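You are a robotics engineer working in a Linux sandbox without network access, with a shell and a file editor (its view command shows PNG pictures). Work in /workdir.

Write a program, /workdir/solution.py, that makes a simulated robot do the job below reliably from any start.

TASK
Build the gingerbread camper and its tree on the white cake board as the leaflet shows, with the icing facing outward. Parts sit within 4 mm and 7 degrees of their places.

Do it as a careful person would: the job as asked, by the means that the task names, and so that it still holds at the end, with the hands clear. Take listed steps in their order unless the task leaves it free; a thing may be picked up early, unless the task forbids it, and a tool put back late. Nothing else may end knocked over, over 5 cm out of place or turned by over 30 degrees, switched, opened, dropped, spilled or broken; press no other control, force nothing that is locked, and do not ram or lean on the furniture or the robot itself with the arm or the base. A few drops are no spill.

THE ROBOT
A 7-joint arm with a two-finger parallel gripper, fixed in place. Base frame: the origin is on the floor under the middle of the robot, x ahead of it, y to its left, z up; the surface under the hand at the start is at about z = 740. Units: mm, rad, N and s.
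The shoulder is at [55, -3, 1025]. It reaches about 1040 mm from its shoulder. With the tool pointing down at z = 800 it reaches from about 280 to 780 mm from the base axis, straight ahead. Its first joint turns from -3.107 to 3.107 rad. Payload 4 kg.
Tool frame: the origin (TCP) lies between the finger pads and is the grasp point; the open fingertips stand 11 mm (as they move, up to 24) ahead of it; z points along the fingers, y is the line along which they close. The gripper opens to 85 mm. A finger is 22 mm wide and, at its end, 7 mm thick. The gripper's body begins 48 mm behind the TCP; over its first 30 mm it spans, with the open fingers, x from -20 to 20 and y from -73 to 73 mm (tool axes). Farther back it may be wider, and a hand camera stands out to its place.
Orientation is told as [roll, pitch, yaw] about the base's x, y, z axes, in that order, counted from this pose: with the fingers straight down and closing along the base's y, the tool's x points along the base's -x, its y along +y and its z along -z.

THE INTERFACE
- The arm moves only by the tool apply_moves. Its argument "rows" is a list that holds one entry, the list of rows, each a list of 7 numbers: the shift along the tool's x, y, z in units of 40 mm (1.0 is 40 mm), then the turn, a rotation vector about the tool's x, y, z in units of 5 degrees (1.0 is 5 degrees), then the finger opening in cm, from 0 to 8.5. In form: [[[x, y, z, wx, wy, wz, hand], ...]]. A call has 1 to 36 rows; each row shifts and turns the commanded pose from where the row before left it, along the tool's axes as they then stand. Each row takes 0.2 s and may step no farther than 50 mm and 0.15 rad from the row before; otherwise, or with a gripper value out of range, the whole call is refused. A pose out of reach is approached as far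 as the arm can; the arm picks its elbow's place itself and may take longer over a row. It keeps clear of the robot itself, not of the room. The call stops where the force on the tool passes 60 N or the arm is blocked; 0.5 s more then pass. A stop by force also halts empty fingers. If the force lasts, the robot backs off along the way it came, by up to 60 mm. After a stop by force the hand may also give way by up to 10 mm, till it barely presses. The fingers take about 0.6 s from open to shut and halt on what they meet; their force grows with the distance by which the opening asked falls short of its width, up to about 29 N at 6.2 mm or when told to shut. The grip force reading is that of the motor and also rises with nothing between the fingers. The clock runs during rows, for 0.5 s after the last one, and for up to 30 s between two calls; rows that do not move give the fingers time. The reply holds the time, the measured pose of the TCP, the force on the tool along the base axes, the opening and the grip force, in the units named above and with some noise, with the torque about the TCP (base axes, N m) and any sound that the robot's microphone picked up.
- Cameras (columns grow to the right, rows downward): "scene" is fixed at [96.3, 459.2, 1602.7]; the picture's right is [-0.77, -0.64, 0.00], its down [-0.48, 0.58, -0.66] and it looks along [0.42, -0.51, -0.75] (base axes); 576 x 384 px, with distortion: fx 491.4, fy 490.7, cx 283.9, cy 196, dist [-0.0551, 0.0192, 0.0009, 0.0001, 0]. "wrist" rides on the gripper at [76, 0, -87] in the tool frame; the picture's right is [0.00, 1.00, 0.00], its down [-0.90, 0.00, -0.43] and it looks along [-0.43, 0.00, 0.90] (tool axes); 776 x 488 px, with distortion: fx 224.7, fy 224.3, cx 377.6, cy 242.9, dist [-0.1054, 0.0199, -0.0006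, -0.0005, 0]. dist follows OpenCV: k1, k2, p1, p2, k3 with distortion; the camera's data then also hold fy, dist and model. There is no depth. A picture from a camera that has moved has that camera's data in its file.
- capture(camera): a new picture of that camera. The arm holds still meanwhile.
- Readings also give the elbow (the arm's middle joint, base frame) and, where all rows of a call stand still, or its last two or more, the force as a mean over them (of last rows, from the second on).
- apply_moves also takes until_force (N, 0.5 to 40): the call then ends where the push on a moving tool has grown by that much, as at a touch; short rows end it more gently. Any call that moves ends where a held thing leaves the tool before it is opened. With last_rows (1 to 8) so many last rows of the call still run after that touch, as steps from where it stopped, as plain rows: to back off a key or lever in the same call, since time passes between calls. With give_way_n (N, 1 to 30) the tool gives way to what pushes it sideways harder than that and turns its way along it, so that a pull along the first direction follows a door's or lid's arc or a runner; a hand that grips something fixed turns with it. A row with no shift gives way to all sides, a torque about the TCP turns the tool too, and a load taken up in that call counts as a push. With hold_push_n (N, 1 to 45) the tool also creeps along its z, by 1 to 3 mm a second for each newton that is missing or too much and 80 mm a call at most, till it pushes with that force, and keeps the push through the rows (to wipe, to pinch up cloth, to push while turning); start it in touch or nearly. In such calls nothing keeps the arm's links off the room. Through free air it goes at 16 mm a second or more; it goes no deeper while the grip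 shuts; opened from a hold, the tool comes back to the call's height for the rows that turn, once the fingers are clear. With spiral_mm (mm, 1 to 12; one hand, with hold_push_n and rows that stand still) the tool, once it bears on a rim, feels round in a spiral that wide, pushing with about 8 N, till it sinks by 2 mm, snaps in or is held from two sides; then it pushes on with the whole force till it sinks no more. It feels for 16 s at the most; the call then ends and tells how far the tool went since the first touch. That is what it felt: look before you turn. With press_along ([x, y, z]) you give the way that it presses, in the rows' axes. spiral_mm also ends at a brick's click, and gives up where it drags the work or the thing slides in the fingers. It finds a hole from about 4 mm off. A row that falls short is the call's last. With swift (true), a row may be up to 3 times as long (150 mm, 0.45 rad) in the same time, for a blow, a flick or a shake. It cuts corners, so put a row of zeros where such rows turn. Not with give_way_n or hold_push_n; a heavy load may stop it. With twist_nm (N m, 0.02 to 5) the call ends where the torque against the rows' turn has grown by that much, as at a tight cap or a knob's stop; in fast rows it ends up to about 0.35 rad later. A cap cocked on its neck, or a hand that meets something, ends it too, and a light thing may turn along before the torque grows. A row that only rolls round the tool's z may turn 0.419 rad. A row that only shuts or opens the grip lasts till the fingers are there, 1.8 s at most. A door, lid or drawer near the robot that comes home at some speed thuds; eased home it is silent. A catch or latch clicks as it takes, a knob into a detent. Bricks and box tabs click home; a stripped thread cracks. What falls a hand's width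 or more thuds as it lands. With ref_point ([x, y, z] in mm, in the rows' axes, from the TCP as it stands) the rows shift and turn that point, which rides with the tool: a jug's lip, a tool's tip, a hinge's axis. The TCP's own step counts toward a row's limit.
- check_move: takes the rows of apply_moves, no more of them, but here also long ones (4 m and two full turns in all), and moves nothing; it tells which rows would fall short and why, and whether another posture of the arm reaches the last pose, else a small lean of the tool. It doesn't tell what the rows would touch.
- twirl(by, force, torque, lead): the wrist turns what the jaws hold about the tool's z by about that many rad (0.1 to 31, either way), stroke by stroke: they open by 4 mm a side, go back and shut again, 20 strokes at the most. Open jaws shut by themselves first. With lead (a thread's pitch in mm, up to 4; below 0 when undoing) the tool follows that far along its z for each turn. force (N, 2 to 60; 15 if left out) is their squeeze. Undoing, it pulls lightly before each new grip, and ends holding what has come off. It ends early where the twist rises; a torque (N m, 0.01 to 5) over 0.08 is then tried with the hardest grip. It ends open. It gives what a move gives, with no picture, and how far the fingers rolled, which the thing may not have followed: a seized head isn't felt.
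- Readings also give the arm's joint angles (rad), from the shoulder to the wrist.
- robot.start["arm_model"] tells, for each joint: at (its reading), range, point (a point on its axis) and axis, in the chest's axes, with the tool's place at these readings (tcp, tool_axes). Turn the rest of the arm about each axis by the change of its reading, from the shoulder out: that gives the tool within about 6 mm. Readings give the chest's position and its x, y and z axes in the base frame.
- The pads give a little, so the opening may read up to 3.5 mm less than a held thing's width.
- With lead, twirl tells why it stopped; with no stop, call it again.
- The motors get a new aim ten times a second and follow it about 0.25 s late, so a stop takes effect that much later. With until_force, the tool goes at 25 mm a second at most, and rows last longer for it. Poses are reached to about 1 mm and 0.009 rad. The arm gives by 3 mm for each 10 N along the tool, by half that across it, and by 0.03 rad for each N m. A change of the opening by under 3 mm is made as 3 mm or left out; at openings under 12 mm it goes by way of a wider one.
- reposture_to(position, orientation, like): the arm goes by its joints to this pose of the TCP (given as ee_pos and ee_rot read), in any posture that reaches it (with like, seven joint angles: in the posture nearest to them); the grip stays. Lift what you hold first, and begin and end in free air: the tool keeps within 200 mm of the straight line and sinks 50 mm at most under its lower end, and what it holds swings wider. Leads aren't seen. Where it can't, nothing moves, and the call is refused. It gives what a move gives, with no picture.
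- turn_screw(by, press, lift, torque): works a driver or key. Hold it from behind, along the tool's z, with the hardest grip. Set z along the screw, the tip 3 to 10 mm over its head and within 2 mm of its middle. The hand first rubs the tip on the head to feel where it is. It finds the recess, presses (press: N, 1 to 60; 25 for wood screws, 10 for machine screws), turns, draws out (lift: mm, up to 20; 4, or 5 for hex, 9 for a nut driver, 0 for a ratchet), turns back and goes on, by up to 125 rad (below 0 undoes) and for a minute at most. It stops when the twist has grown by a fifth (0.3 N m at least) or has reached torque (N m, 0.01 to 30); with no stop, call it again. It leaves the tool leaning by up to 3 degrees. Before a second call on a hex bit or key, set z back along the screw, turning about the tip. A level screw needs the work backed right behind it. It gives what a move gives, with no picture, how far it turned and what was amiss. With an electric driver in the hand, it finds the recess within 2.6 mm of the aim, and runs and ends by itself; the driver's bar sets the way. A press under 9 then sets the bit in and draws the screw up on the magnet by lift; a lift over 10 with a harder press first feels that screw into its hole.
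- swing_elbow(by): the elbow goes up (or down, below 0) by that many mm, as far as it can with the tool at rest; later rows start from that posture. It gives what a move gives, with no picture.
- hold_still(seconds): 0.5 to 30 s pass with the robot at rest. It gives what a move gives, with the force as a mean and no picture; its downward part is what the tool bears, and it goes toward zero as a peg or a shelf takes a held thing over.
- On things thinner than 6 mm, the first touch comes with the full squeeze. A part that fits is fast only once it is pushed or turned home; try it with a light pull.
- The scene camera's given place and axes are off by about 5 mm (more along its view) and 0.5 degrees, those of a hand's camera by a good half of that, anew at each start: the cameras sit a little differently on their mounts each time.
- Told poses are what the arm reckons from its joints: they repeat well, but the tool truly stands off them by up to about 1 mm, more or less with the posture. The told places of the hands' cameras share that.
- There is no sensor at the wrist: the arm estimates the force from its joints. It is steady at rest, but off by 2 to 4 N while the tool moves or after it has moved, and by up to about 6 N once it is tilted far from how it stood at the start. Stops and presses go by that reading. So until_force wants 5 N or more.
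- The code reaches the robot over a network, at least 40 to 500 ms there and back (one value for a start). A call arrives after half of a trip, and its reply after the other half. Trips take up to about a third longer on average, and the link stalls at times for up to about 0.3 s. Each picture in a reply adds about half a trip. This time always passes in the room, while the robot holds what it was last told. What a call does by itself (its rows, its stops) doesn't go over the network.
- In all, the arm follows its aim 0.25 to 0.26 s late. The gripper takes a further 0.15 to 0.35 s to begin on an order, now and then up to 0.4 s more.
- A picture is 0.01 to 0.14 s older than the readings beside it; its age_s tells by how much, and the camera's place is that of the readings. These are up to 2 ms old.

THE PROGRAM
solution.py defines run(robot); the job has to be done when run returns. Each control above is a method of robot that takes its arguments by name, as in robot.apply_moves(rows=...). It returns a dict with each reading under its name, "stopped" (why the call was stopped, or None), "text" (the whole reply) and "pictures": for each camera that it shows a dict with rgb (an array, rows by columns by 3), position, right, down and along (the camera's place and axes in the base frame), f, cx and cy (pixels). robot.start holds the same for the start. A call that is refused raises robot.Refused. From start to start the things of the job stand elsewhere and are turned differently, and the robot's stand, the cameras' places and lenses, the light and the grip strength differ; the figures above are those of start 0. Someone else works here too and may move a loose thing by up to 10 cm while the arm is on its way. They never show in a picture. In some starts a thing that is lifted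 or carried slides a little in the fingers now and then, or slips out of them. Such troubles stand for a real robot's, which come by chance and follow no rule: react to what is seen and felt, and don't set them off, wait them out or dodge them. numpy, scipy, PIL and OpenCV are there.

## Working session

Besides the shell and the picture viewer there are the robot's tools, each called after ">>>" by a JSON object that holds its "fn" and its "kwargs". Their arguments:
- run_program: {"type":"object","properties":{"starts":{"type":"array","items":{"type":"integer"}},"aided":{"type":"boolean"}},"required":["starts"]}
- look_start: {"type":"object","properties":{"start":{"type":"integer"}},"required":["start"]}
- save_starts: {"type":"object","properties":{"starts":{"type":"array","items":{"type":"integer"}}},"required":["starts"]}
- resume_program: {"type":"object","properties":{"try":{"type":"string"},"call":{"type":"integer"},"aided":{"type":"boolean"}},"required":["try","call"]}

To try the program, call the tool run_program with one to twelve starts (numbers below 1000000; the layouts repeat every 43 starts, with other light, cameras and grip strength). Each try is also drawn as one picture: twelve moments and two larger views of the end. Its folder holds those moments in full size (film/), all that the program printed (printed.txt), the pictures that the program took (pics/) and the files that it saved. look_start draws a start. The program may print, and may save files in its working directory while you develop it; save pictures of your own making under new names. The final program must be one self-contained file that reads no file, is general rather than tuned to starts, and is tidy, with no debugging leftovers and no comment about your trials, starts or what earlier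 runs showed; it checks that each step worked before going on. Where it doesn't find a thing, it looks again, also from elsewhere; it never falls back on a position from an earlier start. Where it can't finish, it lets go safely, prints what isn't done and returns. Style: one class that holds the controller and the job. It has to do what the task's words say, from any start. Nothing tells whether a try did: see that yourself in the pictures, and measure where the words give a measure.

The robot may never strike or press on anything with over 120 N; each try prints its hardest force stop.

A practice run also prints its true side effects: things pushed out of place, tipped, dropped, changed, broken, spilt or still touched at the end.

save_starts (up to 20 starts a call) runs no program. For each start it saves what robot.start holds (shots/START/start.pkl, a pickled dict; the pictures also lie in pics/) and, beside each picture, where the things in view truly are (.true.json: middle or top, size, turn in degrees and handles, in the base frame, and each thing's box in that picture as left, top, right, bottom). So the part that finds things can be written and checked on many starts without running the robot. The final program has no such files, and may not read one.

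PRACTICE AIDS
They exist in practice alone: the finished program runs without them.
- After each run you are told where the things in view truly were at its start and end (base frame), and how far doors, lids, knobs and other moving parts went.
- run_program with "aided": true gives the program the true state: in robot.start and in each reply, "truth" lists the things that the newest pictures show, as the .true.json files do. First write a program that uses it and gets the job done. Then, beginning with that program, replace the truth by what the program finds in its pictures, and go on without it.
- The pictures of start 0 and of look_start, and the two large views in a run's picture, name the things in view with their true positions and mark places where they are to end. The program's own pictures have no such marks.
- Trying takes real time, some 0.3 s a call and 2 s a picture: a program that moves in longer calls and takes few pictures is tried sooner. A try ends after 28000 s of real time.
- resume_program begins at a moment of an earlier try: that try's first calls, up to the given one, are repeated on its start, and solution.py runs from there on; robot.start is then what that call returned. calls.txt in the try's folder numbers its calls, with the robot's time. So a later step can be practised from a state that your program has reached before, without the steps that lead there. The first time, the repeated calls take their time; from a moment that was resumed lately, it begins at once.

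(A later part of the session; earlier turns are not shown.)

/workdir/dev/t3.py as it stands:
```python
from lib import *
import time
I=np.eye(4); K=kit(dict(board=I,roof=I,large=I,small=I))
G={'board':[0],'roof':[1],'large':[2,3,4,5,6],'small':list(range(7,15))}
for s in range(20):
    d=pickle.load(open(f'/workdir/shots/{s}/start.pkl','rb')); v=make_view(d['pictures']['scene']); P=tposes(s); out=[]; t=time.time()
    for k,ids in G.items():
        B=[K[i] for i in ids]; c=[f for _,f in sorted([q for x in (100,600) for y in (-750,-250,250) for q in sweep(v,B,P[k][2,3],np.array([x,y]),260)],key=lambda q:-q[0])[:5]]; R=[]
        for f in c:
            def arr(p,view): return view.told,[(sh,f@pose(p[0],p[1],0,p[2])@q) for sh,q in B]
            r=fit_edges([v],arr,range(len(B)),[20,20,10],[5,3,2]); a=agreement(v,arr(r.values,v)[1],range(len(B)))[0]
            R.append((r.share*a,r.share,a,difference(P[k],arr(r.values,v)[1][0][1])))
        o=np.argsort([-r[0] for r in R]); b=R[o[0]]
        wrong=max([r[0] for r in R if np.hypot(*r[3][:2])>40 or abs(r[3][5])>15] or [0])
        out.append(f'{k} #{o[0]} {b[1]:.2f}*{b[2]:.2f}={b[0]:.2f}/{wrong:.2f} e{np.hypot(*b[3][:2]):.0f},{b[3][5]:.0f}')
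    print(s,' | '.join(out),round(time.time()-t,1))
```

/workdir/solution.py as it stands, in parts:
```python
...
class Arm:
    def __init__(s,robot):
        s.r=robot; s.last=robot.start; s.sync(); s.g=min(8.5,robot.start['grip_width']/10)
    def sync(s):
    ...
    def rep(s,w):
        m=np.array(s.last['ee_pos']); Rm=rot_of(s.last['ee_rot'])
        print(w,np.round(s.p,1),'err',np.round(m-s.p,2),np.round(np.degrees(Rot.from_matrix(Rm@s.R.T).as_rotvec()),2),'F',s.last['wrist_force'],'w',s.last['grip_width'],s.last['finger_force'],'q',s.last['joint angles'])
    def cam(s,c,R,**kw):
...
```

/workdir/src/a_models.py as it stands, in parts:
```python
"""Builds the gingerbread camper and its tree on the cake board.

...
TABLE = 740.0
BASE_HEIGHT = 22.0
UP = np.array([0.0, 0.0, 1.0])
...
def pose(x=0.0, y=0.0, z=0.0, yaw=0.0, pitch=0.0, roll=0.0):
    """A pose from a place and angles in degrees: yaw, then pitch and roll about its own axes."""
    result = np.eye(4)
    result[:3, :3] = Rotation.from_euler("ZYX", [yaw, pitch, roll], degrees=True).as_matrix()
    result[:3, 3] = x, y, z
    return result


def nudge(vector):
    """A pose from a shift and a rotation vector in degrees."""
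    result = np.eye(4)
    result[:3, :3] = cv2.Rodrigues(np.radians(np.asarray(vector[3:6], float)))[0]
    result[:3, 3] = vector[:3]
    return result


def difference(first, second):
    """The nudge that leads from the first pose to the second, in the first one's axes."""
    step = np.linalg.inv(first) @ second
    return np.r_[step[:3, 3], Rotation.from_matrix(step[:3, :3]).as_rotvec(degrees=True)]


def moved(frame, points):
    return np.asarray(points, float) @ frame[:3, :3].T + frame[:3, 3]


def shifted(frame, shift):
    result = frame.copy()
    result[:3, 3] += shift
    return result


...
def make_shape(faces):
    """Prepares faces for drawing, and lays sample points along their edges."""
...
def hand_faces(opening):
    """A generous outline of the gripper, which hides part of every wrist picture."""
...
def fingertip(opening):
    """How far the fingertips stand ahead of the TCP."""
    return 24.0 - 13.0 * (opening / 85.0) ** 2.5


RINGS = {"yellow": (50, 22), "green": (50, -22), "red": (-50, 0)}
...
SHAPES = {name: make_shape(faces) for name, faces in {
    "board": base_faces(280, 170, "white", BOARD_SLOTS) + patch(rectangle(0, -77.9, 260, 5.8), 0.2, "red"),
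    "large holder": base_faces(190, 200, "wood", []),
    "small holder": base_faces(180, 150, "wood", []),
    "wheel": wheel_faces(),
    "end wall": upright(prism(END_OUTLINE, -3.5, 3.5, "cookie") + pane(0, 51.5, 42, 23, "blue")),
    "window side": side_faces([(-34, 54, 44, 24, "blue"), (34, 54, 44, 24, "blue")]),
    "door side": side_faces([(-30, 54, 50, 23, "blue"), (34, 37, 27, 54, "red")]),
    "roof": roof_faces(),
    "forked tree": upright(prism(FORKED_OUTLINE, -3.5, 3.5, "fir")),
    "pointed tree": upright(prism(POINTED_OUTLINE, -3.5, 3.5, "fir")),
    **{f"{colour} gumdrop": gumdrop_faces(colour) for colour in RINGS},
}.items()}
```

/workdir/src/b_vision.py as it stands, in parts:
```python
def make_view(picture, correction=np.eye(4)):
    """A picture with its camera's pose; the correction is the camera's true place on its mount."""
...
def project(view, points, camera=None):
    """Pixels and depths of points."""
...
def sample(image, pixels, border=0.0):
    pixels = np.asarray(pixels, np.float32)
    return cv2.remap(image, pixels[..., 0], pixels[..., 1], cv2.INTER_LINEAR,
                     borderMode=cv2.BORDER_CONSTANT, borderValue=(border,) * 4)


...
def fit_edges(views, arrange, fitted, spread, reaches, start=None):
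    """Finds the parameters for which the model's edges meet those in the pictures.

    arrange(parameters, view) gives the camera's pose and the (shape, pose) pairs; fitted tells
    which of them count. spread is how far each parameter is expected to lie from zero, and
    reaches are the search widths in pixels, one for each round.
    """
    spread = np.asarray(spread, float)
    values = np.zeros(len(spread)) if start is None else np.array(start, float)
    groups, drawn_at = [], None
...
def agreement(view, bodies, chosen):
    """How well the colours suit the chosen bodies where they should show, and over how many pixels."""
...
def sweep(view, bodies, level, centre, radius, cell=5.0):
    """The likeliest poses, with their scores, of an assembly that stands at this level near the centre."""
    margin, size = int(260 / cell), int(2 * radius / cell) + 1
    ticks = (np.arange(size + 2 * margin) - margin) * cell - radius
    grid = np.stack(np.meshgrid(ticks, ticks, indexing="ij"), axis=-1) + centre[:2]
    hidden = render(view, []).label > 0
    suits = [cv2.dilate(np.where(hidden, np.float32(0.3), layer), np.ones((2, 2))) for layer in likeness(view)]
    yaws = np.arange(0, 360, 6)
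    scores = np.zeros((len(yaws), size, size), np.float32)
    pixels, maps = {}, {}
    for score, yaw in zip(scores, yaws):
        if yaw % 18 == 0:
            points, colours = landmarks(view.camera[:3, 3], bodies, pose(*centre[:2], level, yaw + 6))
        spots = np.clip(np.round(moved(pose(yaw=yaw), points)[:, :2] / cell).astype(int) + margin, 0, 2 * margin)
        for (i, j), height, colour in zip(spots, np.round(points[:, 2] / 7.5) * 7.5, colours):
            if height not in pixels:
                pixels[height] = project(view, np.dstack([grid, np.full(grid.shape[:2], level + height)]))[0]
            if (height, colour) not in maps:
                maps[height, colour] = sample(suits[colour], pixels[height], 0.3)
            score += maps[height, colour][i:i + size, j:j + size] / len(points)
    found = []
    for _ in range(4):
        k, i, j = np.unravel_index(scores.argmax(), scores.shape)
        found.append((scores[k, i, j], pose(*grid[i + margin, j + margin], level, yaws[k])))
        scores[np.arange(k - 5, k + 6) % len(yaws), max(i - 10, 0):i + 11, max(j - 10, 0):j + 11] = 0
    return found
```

```bash
cd /workdir/src; python3 - <<'E'
s=open('b_vision.py').read()
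old=s[s.index("        for (i, j), height, colour in zip(spots"):s.index("    found = []\n    for _ in range(4)")]
new='''        heights = np.round(points[:, 2] / 7.5) * 7.5
        for colour in np.unique(colours):
            group, total = colours == colour, np.zeros((size, size), np.float32)
            for (i, j), height in zip(spots[group], heights[group]):
                if height not in pixels:
                    pixels[height] = project(view, np.dstack([grid, np.full(grid.shape[:2], level + height)]))[0]
                if (height, colour) not in maps:
                    maps[height, colour] = sample(suits[colour], pixels[height], 0.3)
                total += maps[height, colour][i:i + size, j:j + size]
            score += np.log1p(8 * total / group.sum()) * group.mean()
'''
s=s.replace(old,new)
open('b_vision.py','w').write(s)
E
cat > c_job.py <<'E'


BOARD, LARGE, SMALL, ROOF, HAND = "cake board", "large holder", "small holder", "roof", "hand"
CLEAR_LEVEL = TABLE + 152.0
WORK_AREA = [np.array([x, y]) for x in (100.0, 600.0) for y in (-750.0, -250.0, 250.0)]
LEVEL_TOOL = np.diag([-1.0, 1.0, -1.0])
NOMINAL_MOUNT = pose(76, 0, -87, pitch=-25.5) @ pose(yaw=90)

# The leaflet's steps in their order: name, shape, where it waits, where it goes, the turns
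# about the upright that leave it as good, its width in the grip and the fingertips' height on it.
STEPS = [
    ("first wheel", "wheel", (SMALL, pose(-46, -10, 8.5)), (BOARD, pose(-59, 52.5, 8.5, 180)), (0, 180), 11, 0),
    ("second wheel", "wheel", (SMALL, pose(46, -10, 8.5)), (BOARD, pose(-59, -52.5, 8.5)), (0, 180), 11, 0),
    ("rear wall", "end wall", (LARGE, pose(48, 75)), (BOARD, pose(-99, 0, 0, -90)), (0,), 7, 43),
    ("front wall", "end wall", (LARGE, pose(-48, 75)), (BOARD, pose(25, 0, 0, 90)), (0,), 7, 43),
    ("window side", "window side", (LARGE, pose(yaw=180)), (BOARD, pose(-37, 37, 0, 180)), (0,), 7, 59),
    ("door side", "door side", (LARGE, pose(0, -75)), (BOARD, pose(-37, -37)), (0,), 7, 59),
    (ROOF, "roof", (None, None), (BOARD, pose(-37, 0, 82)), (0,), 26, 9.5),
    *[(f"{colour} gumdrop", f"{colour} gumdrop", (SMALL, pose(x, -55)), (ROOF, pose(*RINGS[colour], 7)),
       tuple(range(0, 360, 30)), 18, 6.5) for colour, x in (("yellow", 0), ("green", -55), ("red", 55))],
    ("forked tree", "forked tree", (SMALL, pose(-46, 45)), (BOARD, pose(93, 0)), (0, 180), 7, 42),
    ("pointed tree", "pointed tree", (SMALL, pose(46, 45, -13)), (BOARD, pose(93, 0, 0, 90)), (0, 180), 7, 74),
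]


def hand_boxes(opening):
    """Boxes (low and high corners, with y taken without its sign) that hold the hand, camera and wrist."""
    inner, tip = opening / 2, fingertip(opening)
    boxes = [((-11, inner, tip - 38), (11, inner + 8, tip)), ((-14, inner, tip - 45), (14, inner + 24, tip - 30)),
             ((-38, 0, tip - 125), (38, 45, tip - 75)), ((-47, 0, -340), (47, 47, tip - 125)),
             ((30, 0, -125), (103, 25, -70)), ((0, 0, -180), (88, 48, -130))]
    for back, part in ((45, 0.0), (55, 0.25), (65, 0.5), (75, 0.75), (85, 1.0)):
        width = (1 - part) * (inner + 34) + part * (66 + opening / 12)
        boxes.append(((-20, inner, tip - back - 10 - 15 * part), (20, width, tip - back)))
    return np.array(boxes, float)


def wrap(angle):
    return (angle + np.pi) % (2 * np.pi) - np.pi


class CamperBuilder:
    """Finds the kit, then fetches and seats its parts in the leaflet's order."""

    def __init__(self, robot):
        self.robot = robot
        self.reply = robot.start
        self.aim = self.tool()
        self.opening = min(85.0, float(robot.start["grip_width"]))
        self.correction = np.eye(4)
        joints = np.array(robot.start["arm_model"]["point"], float)
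        self.shoulder = np.r_[joints[0, :2], joints[1, 2]] + robot.start["chest position"]
        self.arm_length = np.linalg.norm(joints[3] - joints[1]) + np.linalg.norm(joints[5] - joints[3])
        self.hand_length = np.linalg.norm(robot.start["arm_model"]["tcp"] - joints[5])
        self.things = {name: SimpleNamespace(name=name, kind=kind, shape=SHAPES[kind], host=None, seat=None)
                       for name, kind in ((BOARD, "board"), (LARGE, LARGE), (SMALL, SMALL))}
        for name, kind, (host, seat), (goal_host, goal), turns, width, grip_level in STEPS:
            self.things[name] = SimpleNamespace(
                name=name, kind=kind, shape=SHAPES[kind], host=host, seat=seat, goal_host=goal_host,
                goal=goal, turns=turns, width=width, grip_level=grip_level, done=False)
        self.parts = [self.things[step[0]] for step in STEPS]

    # ---- moving the arm

    def tool(self):
        result = pose(*self.reply["ee_pos"])
        result[:3, :3] = Rotation.from_euler("xyz", self.reply["ee_rot"]).as_matrix() @ LEVEL_TOOL
        return result

    def stretch(self, tool):
        """How much longer than the straight arm the way from the shoulder to the wrist is."""
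        return np.linalg.norm(tool[:3, 3] - self.hand_length * tool[:3, 2] - self.shoulder) - self.arm_length

    def eased(self, tool):
        """The pose, leaned outward just enough to be well within reach."""
        outward = (tool[:3, 3] - self.shoulder) * (1, 1, 0)
        lean = Rotation.from_rotvec(np.cross(outward, UP) / np.linalg.norm(outward), degrees=True).as_matrix()
        tool = tool.copy()
        for _ in range(60):
            if self.stretch(tool) < -12:
                break
            tool[:3, :3] = lean @ tool[:3, :3]
        return tool

    def polar(self, tool):
        """Radius, bearing, height, the camera side's heading from the outward way, and the lean."""
        offset = tool[:3, 3] - self.shoulder
        bearing = np.arctan2(offset[1], offset[0])
        axis = np.cross(-UP, tool[:3, 2])
        lean = axis * np.arccos(np.clip(-tool[2, 2], -1, 1)) / (np.linalg.norm(axis) + 1e-12)
        level = Rotation.from_rotvec(-lean).as_matrix() @ tool[:3, :3]
        heading = wrap(np.arctan2(level[1, 0], level[0, 0]) - bearing)
        lean = Rotation.from_euler("z", -bearing).apply(lean)
        return np.array([np.hypot(*offset[:2]), bearing, tool[2, 3], heading, *lean[:2]])

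    def from_polar(self, values):
        radius, bearing, height, heading, *lean = values
        return (pose(*self.shoulder[:2], height, np.degrees(bearing))
                @ nudge([radius, 0, 0, *np.degrees(lean), 0]) @ pose(yaw=np.degrees(heading), roll=180))

    def follow(self, path, **options):
        """Sends a path of near poses as rows; tells why it stopped early, if it did."""
        for first in range(0, len(path), 36):
            rows, travelled = [], 0.0
            for target in path[first:first + 36]:
                step = difference(self.aim, target)
                rows.append([*(step[:3] / 40).tolist(), *(step[3:] / 5).tolist(), self.opening / 10])
                travelled += np.linalg.norm(step[:3])
                self.aim = target
            self.reply = self.robot.apply_moves(rows=[rows], **options)
            lag = difference(self.aim, self.tool())
            if self.reply["stopped"]:
                print("   stopped:", self.reply["stopped"], lag.round(1), self.reply["wrist_force"])  #DBG
                self.aim = self.tool()
                return self.reply["stopped"]
            if np.linalg.norm(lag[:3]) > 2.5: print("   lag", lag.round(1), self.reply["text"])  #DBG
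            if travelled > 40:
                self.aim = self.aim @ nudge(0.6 * lag)
        return None

    def straight(self, start, target, stride, turn=6.0):
        step = difference(start, target)
        count = max(1, int(np.ceil(max(np.linalg.norm(step[:3]) / stride, np.linalg.norm(step[3:]) / turn))))
        return [start @ nudge(step * k / count) for k in range(1, count + 1)]

    def line(self, target, stride=25.0, **options):
        return self.follow(self.straight(self.aim, target, stride), **options)

    def settle(self, target):
        """Brings the measured pose onto the target."""
        for _ in range(3):
            error = difference(self.tool(), target)
            if np.linalg.norm(error[:3]) < 0.45 and np.linalg.norm(error[3:]) < 0.3:
                break
            wanted = self.aim @ nudge(0.8 * error)
            self.line(wanted, 4.0)
            self.aim = self.aim @ nudge(0.5 * difference(self.aim, target))

    def clear_height(self):
        """The TCP height at which the hand and what it holds pass over everything."""
        hang = fingertip(0)
        for thing in self.riders(HAND):
            hang = max(hang, -(moved(thing.seat, thing.shape.corners) @ self.aim[2, :3]).min())
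        return CLEAR_LEVEL + hang

    def travel(self, target):
        """Up, round the robot above everything, and down; the wrist never turns through its stop."""
        here, there = self.polar(self.aim), self.polar(target)
        here[3] += 2 * np.pi * np.round((self.reply["joint angles"][6] - here[3]) / (2 * np.pi))
        height = self.clear_height()
        stops = [here, there]
        if np.linalg.norm(target[:2, 3] - self.aim[:2, 3]) > 12 or abs(here[3] - there[3]) > 0.1:
            stops[1:1] = [np.r_[stop[:2], max(stop[2], height), stop[3:]] for stop in (here, there)]
            if abs(here[1] - there[1]) > 0.35 and here[0] + there[0] > 1200:
                stops.insert(2, np.r_[600, (stops[1][1:] + stops[2][1:]) / 2])
        path = [self.aim]
        for first, last in zip(stops, stops[1:]):
            span = np.abs(last - first) / (30, 30 / max(first[0], last[0]), 30, 0.12, 0.08, 0.08)
            count = int(np.ceil(max(np.linalg.norm(span[:3]), span[3] + abs(last[1] - first[1]) / 0.12, *span[4:])))
            for values in np.linspace(first, last, count + 1)[1:]:
                path += self.straight(path[-1], self.eased(self.from_polar(values)), 40.0, 8.0)
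        stopped = self.follow(path[1:] or path)
        if not stopped and abs(self.reply["joint angles"][2]) > 0.9:
            self.reply = self.robot.swing_elbow(by=200)
        return stopped

    def set_fingers(self, opening):
        self.opening = opening
        self.follow([self.aim] * 3)

    # ---- what is where

    def where(self, name, tool=None):
        if name == HAND:
            return self.tool() if tool is None else tool
        thing = self.things[name]
        if thing.host is None:
            return thing.seat
        host = self.where(thing.host, tool)
        return None if host is None else host @ thing.seat

    def riders(self, name):
        direct = [thing for thing in self.things.values() if thing.host == name]
        return direct + [rider for thing in direct for rider in self.riders(thing.name)]

    def known(self):
        return [thing for thing in self.things.values() if self.where(thing.name) is not None]

    def clearance(self, tool, opening, spared):
        """The least gap between the hand at this pose and the kit, but for the spared things."""
        points = np.vstack([moved(self.where(thing.name), thing.shape.points[::3])
                            for thing in self.known() if thing.name not in spared])
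        points = moved(np.linalg.inv(tool), points[points[:, 2] > tool[2, 3] - 12])
        points[:, 1] = np.abs(points[:, 1])
        return min(np.linalg.norm(np.maximum(np.maximum(low - points, points - high), 0), axis=1).min(initial=99)
                   for low, high in hand_boxes(opening))

    # ---- seeing

    def look(self):
        picture = self.robot.capture(camera="wrist")["pictures"]["wrist"]
        view = make_view(picture, self.correction)
        view.tool = self.tool()
        view.hand = (make_shape(hand_faces(self.reply["grip_width"])), view.told @ np.linalg.inv(NOMINAL_MOUNT))
        self.dump(view, picture)  #DBG
        return view

    def dump(self, view, picture):  #DBG
        import pickle, sys  #DBG
        self.count = getattr(self, "count", 0) + 1  #DBG
        state = {n: (t.host, t.seat) for n, t in self.things.items()}  #DBG
        view.number = self.count  #DBG
        picture = {**picture, "rgb": cv2.imencode(".png", picture["rgb"])[1]}  #DBG
        pickle.dump(dict(picture=picture, reply={k: v for k, v in self.reply.items() if k != "pictures"}, state=state, correction=self.correction, by=sys._getframe(2).f_code.co_name), open(f"v{self.count:03d}.pkl", "wb"))  #DBG

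    def refit(self, views, name, freedom, spread, reaches, alone=False):
        """Fits a thing, with what rides on it, along some of its six freedoms; nothing is changed."""
        known = self.known()
        group = [name] + [rider.name for rider in self.riders(name)]
        chosen = [k for k, thing in enumerate(known) if thing.name in (group[:1] if alone else group)]
        start = self.things[name].seat

        def seat_for(values):
            step = np.zeros(6)
            step[freedom] = values
            return start @ nudge(step)

        def arrange(values, view):
            self.things[name].seat = seat_for(values)
            bodies = [(thing.shape, self.where(thing.name, view.tool)) for thing in known]
            self.things[name].seat = start
            return view.camera, bodies

        fit = fit_edges(views, arrange, chosen, spread, reaches)
        fit.seat = seat_for(fit.values)
        fit.colour, fit.area = agreement(views[-1], arrange(fit.values, views[-1])[1], chosen)
        print(f"   v{getattr(views[-1], 'number', 0)} fit {name}: {fit.values.round(2)} +-{fit.doubt.round(2)} share {fit.share:.2f} n {fit.count} colour {fit.colour:.2f} area {fit.area}")  #DBG
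        return fit

    def search(self, view, name, centres, radius):
        """The best pose for a thing on the table around these centres, and how well it fits."""
        level = TABLE if name == ROOF else TABLE + BASE_HEIGHT
        thing = self.things[name]
        bodies = [(thing.shape, np.eye(4))] + [(rider.shape, rider.seat) for rider in self.things.values()
                                               if rider.host == name]
        found = [item for centre in centres for item in sweep(view, bodies, level, centre, radius)]
        best, best_merit = None, 0.0
        for _, guess in sorted(found, key=lambda item: -item[0])[:8]:
            def arrange(values, view, guess=guess):
                frame = guess @ pose(values[0], values[1], 0, values[2])
                return view.camera, [(shape, frame @ seat) for shape, seat in bodies]

            fit = fit_edges([view], arrange, range(len(bodies)), [20, 20, 10], [8, 5, 3, 2] if view.hand else [5, 3, 2])
            arranged = arrange(fit.values, view)[1]
            merit = fit.share * agreement(view, arranged, range(len(bodies)))[0] * min(1.0, fit.count / 150)
            if merit > best_merit:
                best, best_merit = arranged[0][1], merit
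        print(f"   search {name}: {None if best is None else difference(np.eye(4), best).round(1)} merit {best_merit:.2f}")  #DBG
        return best, best_merit

    def view_pose(self, spot, height, heading):
        """A tool pose that has the camera this high over the table, nearly above the spot."""
        bearing = np.arctan2(*(spot[:2] - self.shoulder[:2])[::-1])
        tool = pose(*spot[:2], TABLE + height, np.degrees(bearing) + heading, roll=180) @ pose(-60, 0, 87)
        for _ in range(3):
            leaned = self.eased(tool)
            camera = moved(leaned, [60, 0, -87])
            tool[:2, 3] += 0.5 * (spot[:2] - camera[:2]) * (np.linalg.norm(tool[:2, 3] - self.shoulder[:2]) < 740)
        return self.eased(tool)

    def find(self, name, hint=None):
        """Finds a thing that stands on the table: near the hint, by the scene camera, then all over."""
        def spots():
            if hint is not None:
                yield hint[:2], 300, 90
            guess, merit = self.search(make_view(self.robot.capture(camera="scene")["pictures"]["scene"]),
                                       name, WORK_AREA, 260)
            if merit > 0.2:
                yield guess[:2, 3], 300, -90
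                yield guess[:2, 3], 380, 90
            for bearing in np.radians([-45, -75, -15, 15, -100]):
                yield self.shoulder[:2] + 560 * np.array([np.cos(bearing), np.sin(bearing)]), 420, 90

        self.things[name].seat = None
        for spot, height, heading in spots():
            for _ in range(2):
                self.travel(self.view_pose(spot, height, heading))
                guess, merit = self.search(self.look(), name, [spot], 0.7 * height)
                if merit < 0.3:
                    break
                if merit > 0.42 and np.linalg.norm(guess[:2, 3] - spot) < 110:
                    self.things[name].host, self.things[name].seat = None, guess
                    return
                spot, height = guess[:2, 3], 300
        raise RuntimeError(f"the {name} was not found")

    def track(self, view, name):
        """Updates where a thing stands from a picture; false if it does not show near its known place."""
        fit = self.refit([view], name, [0, 1, 5], [10, 10, 5], [8, 5, 3, 2])
        if fit.share < 0.55 or fit.colour < 0.45 or fit.count < 80:
            return False
        self.things[name].seat = fit.seat
        return True

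    def calibrate(self):
        """Finds the wrist camera's true place on its mount from views of the board at several turns."""
        board = self.things[BOARD]
        views = []
        for along, height, heading in ((0, 270, 135), (-50, 240, 60), (40, 240, -10), (-40, 240, -75), (20, 260, -140)):
            self.travel(self.view_pose(moved(board.seat, [along, 0, 0]), height, heading))
            views.append(self.look())

        def arrange(values, view):
            return view.told @ nudge(values[:6]), [(board.shape, board.seat @ pose(*values[6:8], 0, values[8]))]

        fit = fit_edges(views, arrange, [0], [4, 4, 5, 0.5, 0.5, 0.5, 15, 15, 5], [16, 12, 8, 5, 3, 2, 2])
        print("calibration", fit.values.round(2), fit.doubt.round(2), fit.share)  #DBG
        if fit.share < 0.9:
            return False
        self.correction, board.seat = nudge(fit.values[:6]), arrange(fit.values, views[0])[1][0][1]
        return True

    # ---- the job

    def grasp_pose(self, part, heading, pitch):
        """The tool's pose on a part, with the camera's side raised by the pitch."""
        dip = 11 * np.sin(np.radians(pitch))
        tips = pose(yaw=heading) @ pose(dip * (part.kind == "roof"), 0, part.grip_level + dip * (part.kind != "wheel"))
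        return tips @ pose(pitch=-pitch, roll=180) @ pose(z=-fingertip(part.width))

    def awkwardness(self, part, tool, rise):
        """A cost for working on the part with the tool at this pose and up to rise above it."""
        stretch = max(self.stretch(tool), self.stretch(shifted(tool, rise * UP)))
        gap = self.clearance(tool, part.width + 14, [part.name])
        turn = abs(self.polar(tool)[3])
        return (max(0, stretch + 16) * 0.5 + max(0, stretch + 5) * 20 + max(0, 6 - gap) * 3 + 30 * (gap < 1)
                + 0.2 * turn + 40 * max(0, turn - 2.5))

    def plan(self, part, goals):
        """The cheapest way to take the part to one of the goals: cost, grasp, sideways lean and goal."""
        start = self.where(part.name)
        headings = {"roof": (0, 180, 90, 270)}.get(part.kind, part.turns if len(part.turns) > 2 else (0, 180))
        pitches = (0, 10, 20, 30, 38, 46, 54) if part.kind == "roof" else (0, 10, 20, 30) if len(headings) == 2 else (0,)
        options = []
        for heading in headings:
            for pitch in pitches:
                grasp = self.grasp_pose(part, heading, pitch)
                taking = min((self.awkwardness(part, start @ grasp @ pose(roll=lean), 18) + 1.5 * abs(lean), lean)
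                             for lean in (0, -2, 2, -4, 4))
                putting = min((self.awkwardness(part, goal @ grasp, 25), k) for k, goal in enumerate(goals))
                cost = taking[0] + putting[0] + pitch / 8 + (part.kind == "roof" and heading % 180 != 0)
                options.append((cost, grasp, taking[1], putting[1], heading, pitch))
        best = min(options, key=lambda option: option[0])
        print(f"   plan {part.name}: cost {best[0]:.1f} heading {best[4]} pitch {best[5]} lean {best[2]} goal {best[3]} stretch {self.stretch(start @ best[1]):.0f} {self.stretch(goals[best[3]] @ best[1]):.0f}")  #DBG
        return best[:4]

    def ground_of(self, name):
        """The thing on the table that carries this one."""
        while self.things[name].host is not None:
            name = self.things[name].host
        return name

    def pick(self, part, grasp, lean):
        ground = self.ground_of(part.name)
        self.opening = part.width + (6 if part.kind == "roof" else 0) + 14
        rise = part.shape.corners[:, 2].max() - part.grip_level + 22
        hover = self.eased(shifted(self.where(part.name) @ grasp, rise * UP))
        self.travel(hover)
        view = self.look()
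        if not self.track(view, ground):
            self.find(ground, self.where(ground)[:2, 3])
            return False
        if part.name != ground:
            self.refit([view], part.name, [0, 1], [1, 1], [3, 2])
        target = self.where(part.name) @ grasp @ pose(roll=lean)
        if np.linalg.norm(target[:2, 3] - hover[:2, 3]) > 12:
            return False
        self.line(shifted(target, 18 * UP), 6.0, until_force=10)
        self.line(target, 4.0, until_force=10)
        self.settle(target)
        self.set_fingers(0.0)
        print("   closed", self.reply["grip_width"], self.reply["finger_force"], self.reply["wrist_force"], difference(target, self.tool()).round(2))  #DBG
        part.host, part.seat = HAND, np.linalg.inv(grasp)
        self.refit([self.look()], part.name, [0, 1, 2, 3, 4, 5], [3, 0.5, 3, 0.5, 4, 0.5], [6, 4, 3, 2])
        self.line(shifted(self.aim, 18 * UP), 3.0)
        print("   lifted", self.reply["grip_width"], self.reply["finger_force"], self.reply["wrist_force"])  #DBG
        self.refit([self.look()], part.name, [0, 1, 2, 3, 4, 5], [3, 0.5, 3, 0.5, 4, 0.5], [6, 4, 3, 2])
        return True

    def place(self, part, host, goal):
        ground = self.ground_of(host)
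        entry = {"wheel": 13, "roof": 9, "pointed tree": 72}.get(part.kind, 4 if "gumdrop" in part.kind else 12)
        for rise in (max(entry + 25, 90 if "side" in part.kind else 0), entry + 4):
            target = self.where(host) @ goal @ np.linalg.inv(part.seat)
            self.travel(shifted(target, rise * UP))
            view = self.look()
            self.track(view, ground)
            if host != ground:
                self.track(view, host)
            self.refit([view], part.name, [0, 1, 2, 3, 4, 5], [3, 0.5, 3, 0.5, 4, 0.5], [6, 4, 3, 2])
        target = self.where(host) @ goal @ np.linalg.inv(part.seat)
        self.settle(shifted(target, (entry + 3) * UP))
        self.line(shifted(target, -1.5 * UP), 1.0, until_force=9)
        print("   seated", (self.tool()[:3, 3] - target[:3, 3]).round(2), self.reply["wrist_force"], self.reply["grip_width"])  #DBG
        self.set_fingers(part.width + 14 + (6 if part.kind == "roof" else 0))
        part.host, part.seat = host, goal
        rise = part.shape.corners[:, 2].max() - part.grip_level + 22
        self.line(self.eased(shifted(target, rise * UP)), 8.0)
        self.refit([self.look()], part.name, [0, 1, 2, 3, 4, 5], [3, 3, 3, 3, 3, 3], [6, 4, 3, 2])

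    def install(self, part):
        for _ in range(5):
            goals = [part.goal @ pose(yaw=turn) for turn in part.turns]
            cost, grasp, lean, choice = self.plan(part, [self.where(part.goal_host) @ goal for goal in goals])
            host = part.goal_host
            if part.kind == "roof" and cost > 5 and part.host is None:
                host, goals = LARGE, [pose(yaw=turn) for turn in range(0, 360, 20)]
                cost, grasp, lean, choice = self.plan(part, [self.where(host) @ goal for goal in goals])
            if self.pick(part, grasp, lean):
                self.place(part, host, goals[choice])
                if host == part.goal_host:
                    part.done = True
                    return

    def build(self):
        scene = make_view(self.robot.start["pictures"]["scene"])
        hints = {name: self.search(scene, name, WORK_AREA, 260) for name in (BOARD, LARGE, SMALL, ROOF)}
        for name, (guess, merit) in hints.items():
            self.find(name, guess[:2, 3] if merit > 0.2 else None)
            if name == BOARD:
                self.calibrate()
        for part in self.parts:
            print("STEP", part.name, self.reply["t"])  #DBG
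            self.install(part)
        self.travel(self.view_pose(self.where(BOARD)[:2, 3], 330, 90))
        self.look()  #DBG


def run(robot):
    CamperBuilder(robot).build()
E
cat > ../dev/mk.sh <<'E'
#!/bin/bash
cd /workdir
if [ "$1" = final ]; then cat src/a_models.py src/b_vision.py src/c_job.py | grep -v '#DBG' | cat -s > /tmp/s.py; python3 - <<'P'
import re
s=''.join(l for f in ('a_models','b_vision','c_job') for l in open(f'/workdir/src/{f}.py') if '#DBG' not in l)
s=re.sub(r'\n\n\n+(    )',r'\n\n\1',s); s=re.sub(r'\n\n\n\n+','\n\n\n',s)
open('/workdir/solution.py','w').write(s)
P
else cat src/a_models.py src/b_vision.py src/c_job.py > solution.py; fi
python3 -m py_compile solution.py && wc -l solution.py
E
chmod +x ../dev/mk.sh; ../dev/mk.sh; cd ../dev; sed -i 's/\[:5\]\]/[:8]]/' t3.py; python3 t3.py | awk -F'|' '{print $2,$3}'
```

```text
917 solution.py
 roof #3 0.87*0.54=0.47/0.24 e10,1   large #0 0.81*0.76=0.61/0.10 e5,1 
 roof #0 0.86*0.64=0.56/0.33 e6,0   large #0 0.76*0.73=0.55/0.24 e4,-0 
 roof #4 0.86*0.54=0.46/0.16 e11,-0   large #0 0.68*0.60=0.41/0.37 e17,1 
 roof #0 0.85*0.52=0.44/0.17 e1,-1   large #0 0.76*0.72=0.55/0.16 e6,-1 
 roof #2 0.85*0.62=0.53/0.18 e6,1   large #0 0.70*0.69=0.48/0.23 e10,0 
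 roof #0 0.89*0.65=0.58/0.20 e9,-0   large #0 0.87*0.77=0.68/0.59 e13,0 
 roof #0 0.87*0.60=0.53/0.20 e10,-0   large #0 0.75*0.70=0.52/0.23 e10,0 
 roof #2 0.83*0.52=0.43/0.23 e23,0   large #0 0.76*0.68=0.52/0.24 e36,-1 
 roof #2 0.74*0.43=0.32/0.32 e23,-180   large #0 0.77*0.74=0.57/0.13 e17,-0 
 roof #1 0.80*0.54=0.43/0.23 e5,-1   large #0 0.77*0.71=0.55/0.13 e5,-1 
 roof #0 0.92*0.60=0.55/0.35 e8,1   large #0 0.86*0.69=0.59/0.32 e12,1 
 roof #3 0.81*0.49=0.40/0.32 e9,-1   large #0 0.88*0.81=0.71/0.19 e3,-0 
 roof #0 0.88*0.64=0.57/0.21 e5,-0   large #4 0.66*0.66=0.44/0.20 e11,-1 
 roof #0 0.82*0.61=0.50/0.22 e14,1   large #0 0.76*0.70=0.53/0.21 e24,0 
 roof #0 0.88*0.62=0.55/0.37 e11,0   large #0 0.83*0.73=0.61/0.13 e19,-0 
 roof #1 0.80*0.56=0.45/0.24 e12,0   large #0 0.76*0.75=0.57/0.13 e21,1 
 roof #1 0.86*0.63=0.55/0.36 e4,-1   large #0 0.59*0.56=0.33/0.09 e16,-1 
 roof #5 0.87*0.59=0.51/0.33 e11,-0   large #0 0.77*0.77=0.59/0.11 e10,-0 
 roof #0 0.88*0.68=0.60/0.17 e1,0   large #0 0.85*0.70=0.59/0.51 e5,1 
 roof #2 0.80*0.58=0.46/0.25 e11,0   large #0 0.58*0.64=0.37/0.09 e15,-0 
```

>>> {"fn": "run_program", "kwargs": {"starts": [0]}}

```text
start 0: the program ran to its end; ended at 468 s after 275 calls; force stops 0; side effects: gb door side broken; gb window side broken; gb end0 broken; gb wheel0 broken; gb end1 broken; gb wheel1 broken; picture: runs/005_start0/film.png
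truly, at the start (base frame, mm): slotted cake board middle [482.0, -109.0, 751.0], turned -18.0 degrees; door side cookie middle [454.0, 194.0, 801.0], turned -72.0 degrees; window side cookie middle [525.0, 218.0, 801.0], turned 108.0 degrees; end wall cookie middle [581.0, 287.0, 793.0], turned -72.0 degrees; chocolate wheel cookie middle [365.0, -360.0, 771.0], turned -93.0 degrees; end wall cookie middle [611.0, 196.0, 793.0], turned -72.0 degrees; chocolate wheel cookie middle [360.0, -452.0, 771.0], turned -93.0 degrees; roof cookie middle [569.0, -335.0, 751.0], turned 179.0 degrees; red gumdrop middle [314.0, -458.0, 772.0], turned -93.0 degrees; green gumdrop middle [321.0, -349.0, 772.0], turned -93.0 degrees; yellow gumdrop middle [318.0, -404.0, 772.0], turned -93.0 degrees; forked tree cookie middle [420.0, -364.0, 792.0], turned -93.0 degrees; pointed tree cookie middle [415.0, -456.0, 796.0], turned -93.0 degrees; small cookie holder middle [373.0, -407.0, 751.0], turned -93.0 degrees
truly, at the end (base frame, mm): slotted cake board middle [482.0, -109.0, 751.0], turned -18.0 degrees; door side cookie middle [411.0, -211.0, 757.0], turned -10.0 degrees; window side cookie middle [459.0, -62.0, 801.0], turned 162.0 degrees; end wall cookie middle [506.0, -117.0, 793.0], turned 72.0 degrees; chocolate wheel cookie middle [-8101.0, 1947.0, -60000.0], turned -94.0 degrees; end wall cookie middle [-8101.0, 2947.0, -59969.0], turned -71.0 degrees; chocolate wheel cookie middle [-8102.0, 3947.0, -60000.0], turned -93.0 degrees; roof cookie middle [425.0, -114.0, 779.0], turned -16.0 degrees; red gumdrop middle [400.0, -58.0, 776.0], turned 9.0 degrees; green gumdrop middle [475.0, -126.0, 783.0], turned 91.0 degrees; yellow gumdrop middle [383.0, -408.0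, 772.0], turned -97.0 degrees; forked tree cookie middle [571.0, -138.0, 792.0], turned -18.0 degrees; pointed tree cookie middle [572.0, -139.0, 809.0], turned 72.0 degrees; small cookie holder middle [374.0, -407.0, 751.0], turned -94.0 degrees; leaflet middle [787.0, -144.0, 873.0], turned -89.0 degrees
1 fit forked tree: [ 0.23 -0.08  1.16  0.04 -1.48 -0.04] +-[0.55 0.3  1.92 0.42 1.74 0.45] share 0.60 n 27 colour 0.67 area 1677
   lifted 6.7 28.7 [1.1, -0.2, -1.4]
   v72 fit forked tree: [-0.73 -0.01 -0.16  0.07  0.52  0.01] +-[0.57 0.29 2.25 0.35 2.07 0.45] share 0.76 n 32 colour 0.67 area 1623
   v73 fit cake board: [ 0.25  0.14 -0.06] +-[0.12 0.2  0.11] share 0.80 n 230 colour 0.85 area 18971
   v73 fit forked tree: [ 1.97  0.01  0.67  0.01 -3.57  0.  ] +-[0.53 0.28 1.79 0.38 1.54 0.45] share 0.93 n 41 colour 0.56 area 1658
   v74 fit cake board: [ 0.07 -0.32  0.1 ] +-[0.12 0.2  0.11] share 0.94 n 223 colour 0.84 area 20485
   v74 fit forked tree: [ 2.19 -0.02  0.05  0.08 -3.14  0.01] +-[0.52 0.3  1.68 0.37 1.61 0.46] share 0.88 n 38 colour 0.58 area 1648
   stopped: stopped in row 15: the force on the tool changed by as much as was asked; the commanded pose now lies on the row's line, as far along as the tool got [ 0.2  0.1 -8.5  0.1 -0.1 -0.5] [-0.2, 0.3, 0.4]
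   seated [ 0.14 -0.18  7.03] [-0.2, 0.3, 0.4] 6.7
   v75 fit forked tree: [-0.37  0.17 -0.58  0.44  0.33 -0.28] +-[0.68 0.61 2.44 0.5  1.23 0.8 ] share 0.82 n 61 colour 0.76 area 855
STEP pointed tree 417.0
   plan pointed tree: cost 0.4 heading 0 pitch 0 lean 0 goal 0 stretch -142 -186
   v76 fit small holder: [0.15 0.53 0.01] +-[0.14 0.16 0.14] share 0.72 n 204 colour 0.89 area 16238
   v76 fit pointed tree: [ 0.17 -0.29] +-[0.41 0.23] share 0.60 n 31 colour 0.83 area 694
   closed 6.7 28.4 [0.3, -1.6, -0.3] [-0.11  0.04 -0.03 -0.11 -0.11  0.15]
   v77 fit pointed tree: [ 0.13  0.25 -0.09 -0.25  0.39  0.08] +-[2.72 0.4  2.72 0.36 2.08 0.49] share 0.42 n 14 colour 0.72 area 1104
   lifted 6.7 28.5 [0.2, -1.6, -1.3]
   v78 fit pointed tree: [ 3.47  0.27  0.   -0.08 -2.08  0.13] +-[0.71 0.36 2.66 0.34 1.28 0.48] share 0.67 n 31 colour 0.69 area 1266
   v79 fit cake board: [-0.41  0.55 -0.13] +-[0.13 0.09 0.07] share 0.38 n 513 colour 0.55 area 29910
   v79 fit pointed tree: [-1.62 -0.02 -0.07  0.08  0.85  0.01] +-[0.69 0.33 2.62 0.31 1.13 0.46] share 0.95 n 32 colour 0.60 area 1212
   v80 fit cake board: [-0.28  0.24 -0.11] +-[0.13 0.09 0.07] share 0.35 n 499 colour 0.52 area 34372
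   v80 fit pointed tree: [-1.86 -0.21 -0.07  0.11  0.79 -0.09] +-[0.69 0.32 2.65 0.29 1.14 0.46] share 0.93 n 26 colour 0.59 area 1204
   seated [0.54 0.12 0.03] [1.1, 0.2, 2.5] 6.7
   v81 fit pointed tree: [-1.58 -0.59 -0.56 -0.03  0.73 -0.14] +-[0.71 1.42 2.79 0.84 0.83 2.3 ] share 0.90 n 36 colour 0.78 area 745
```

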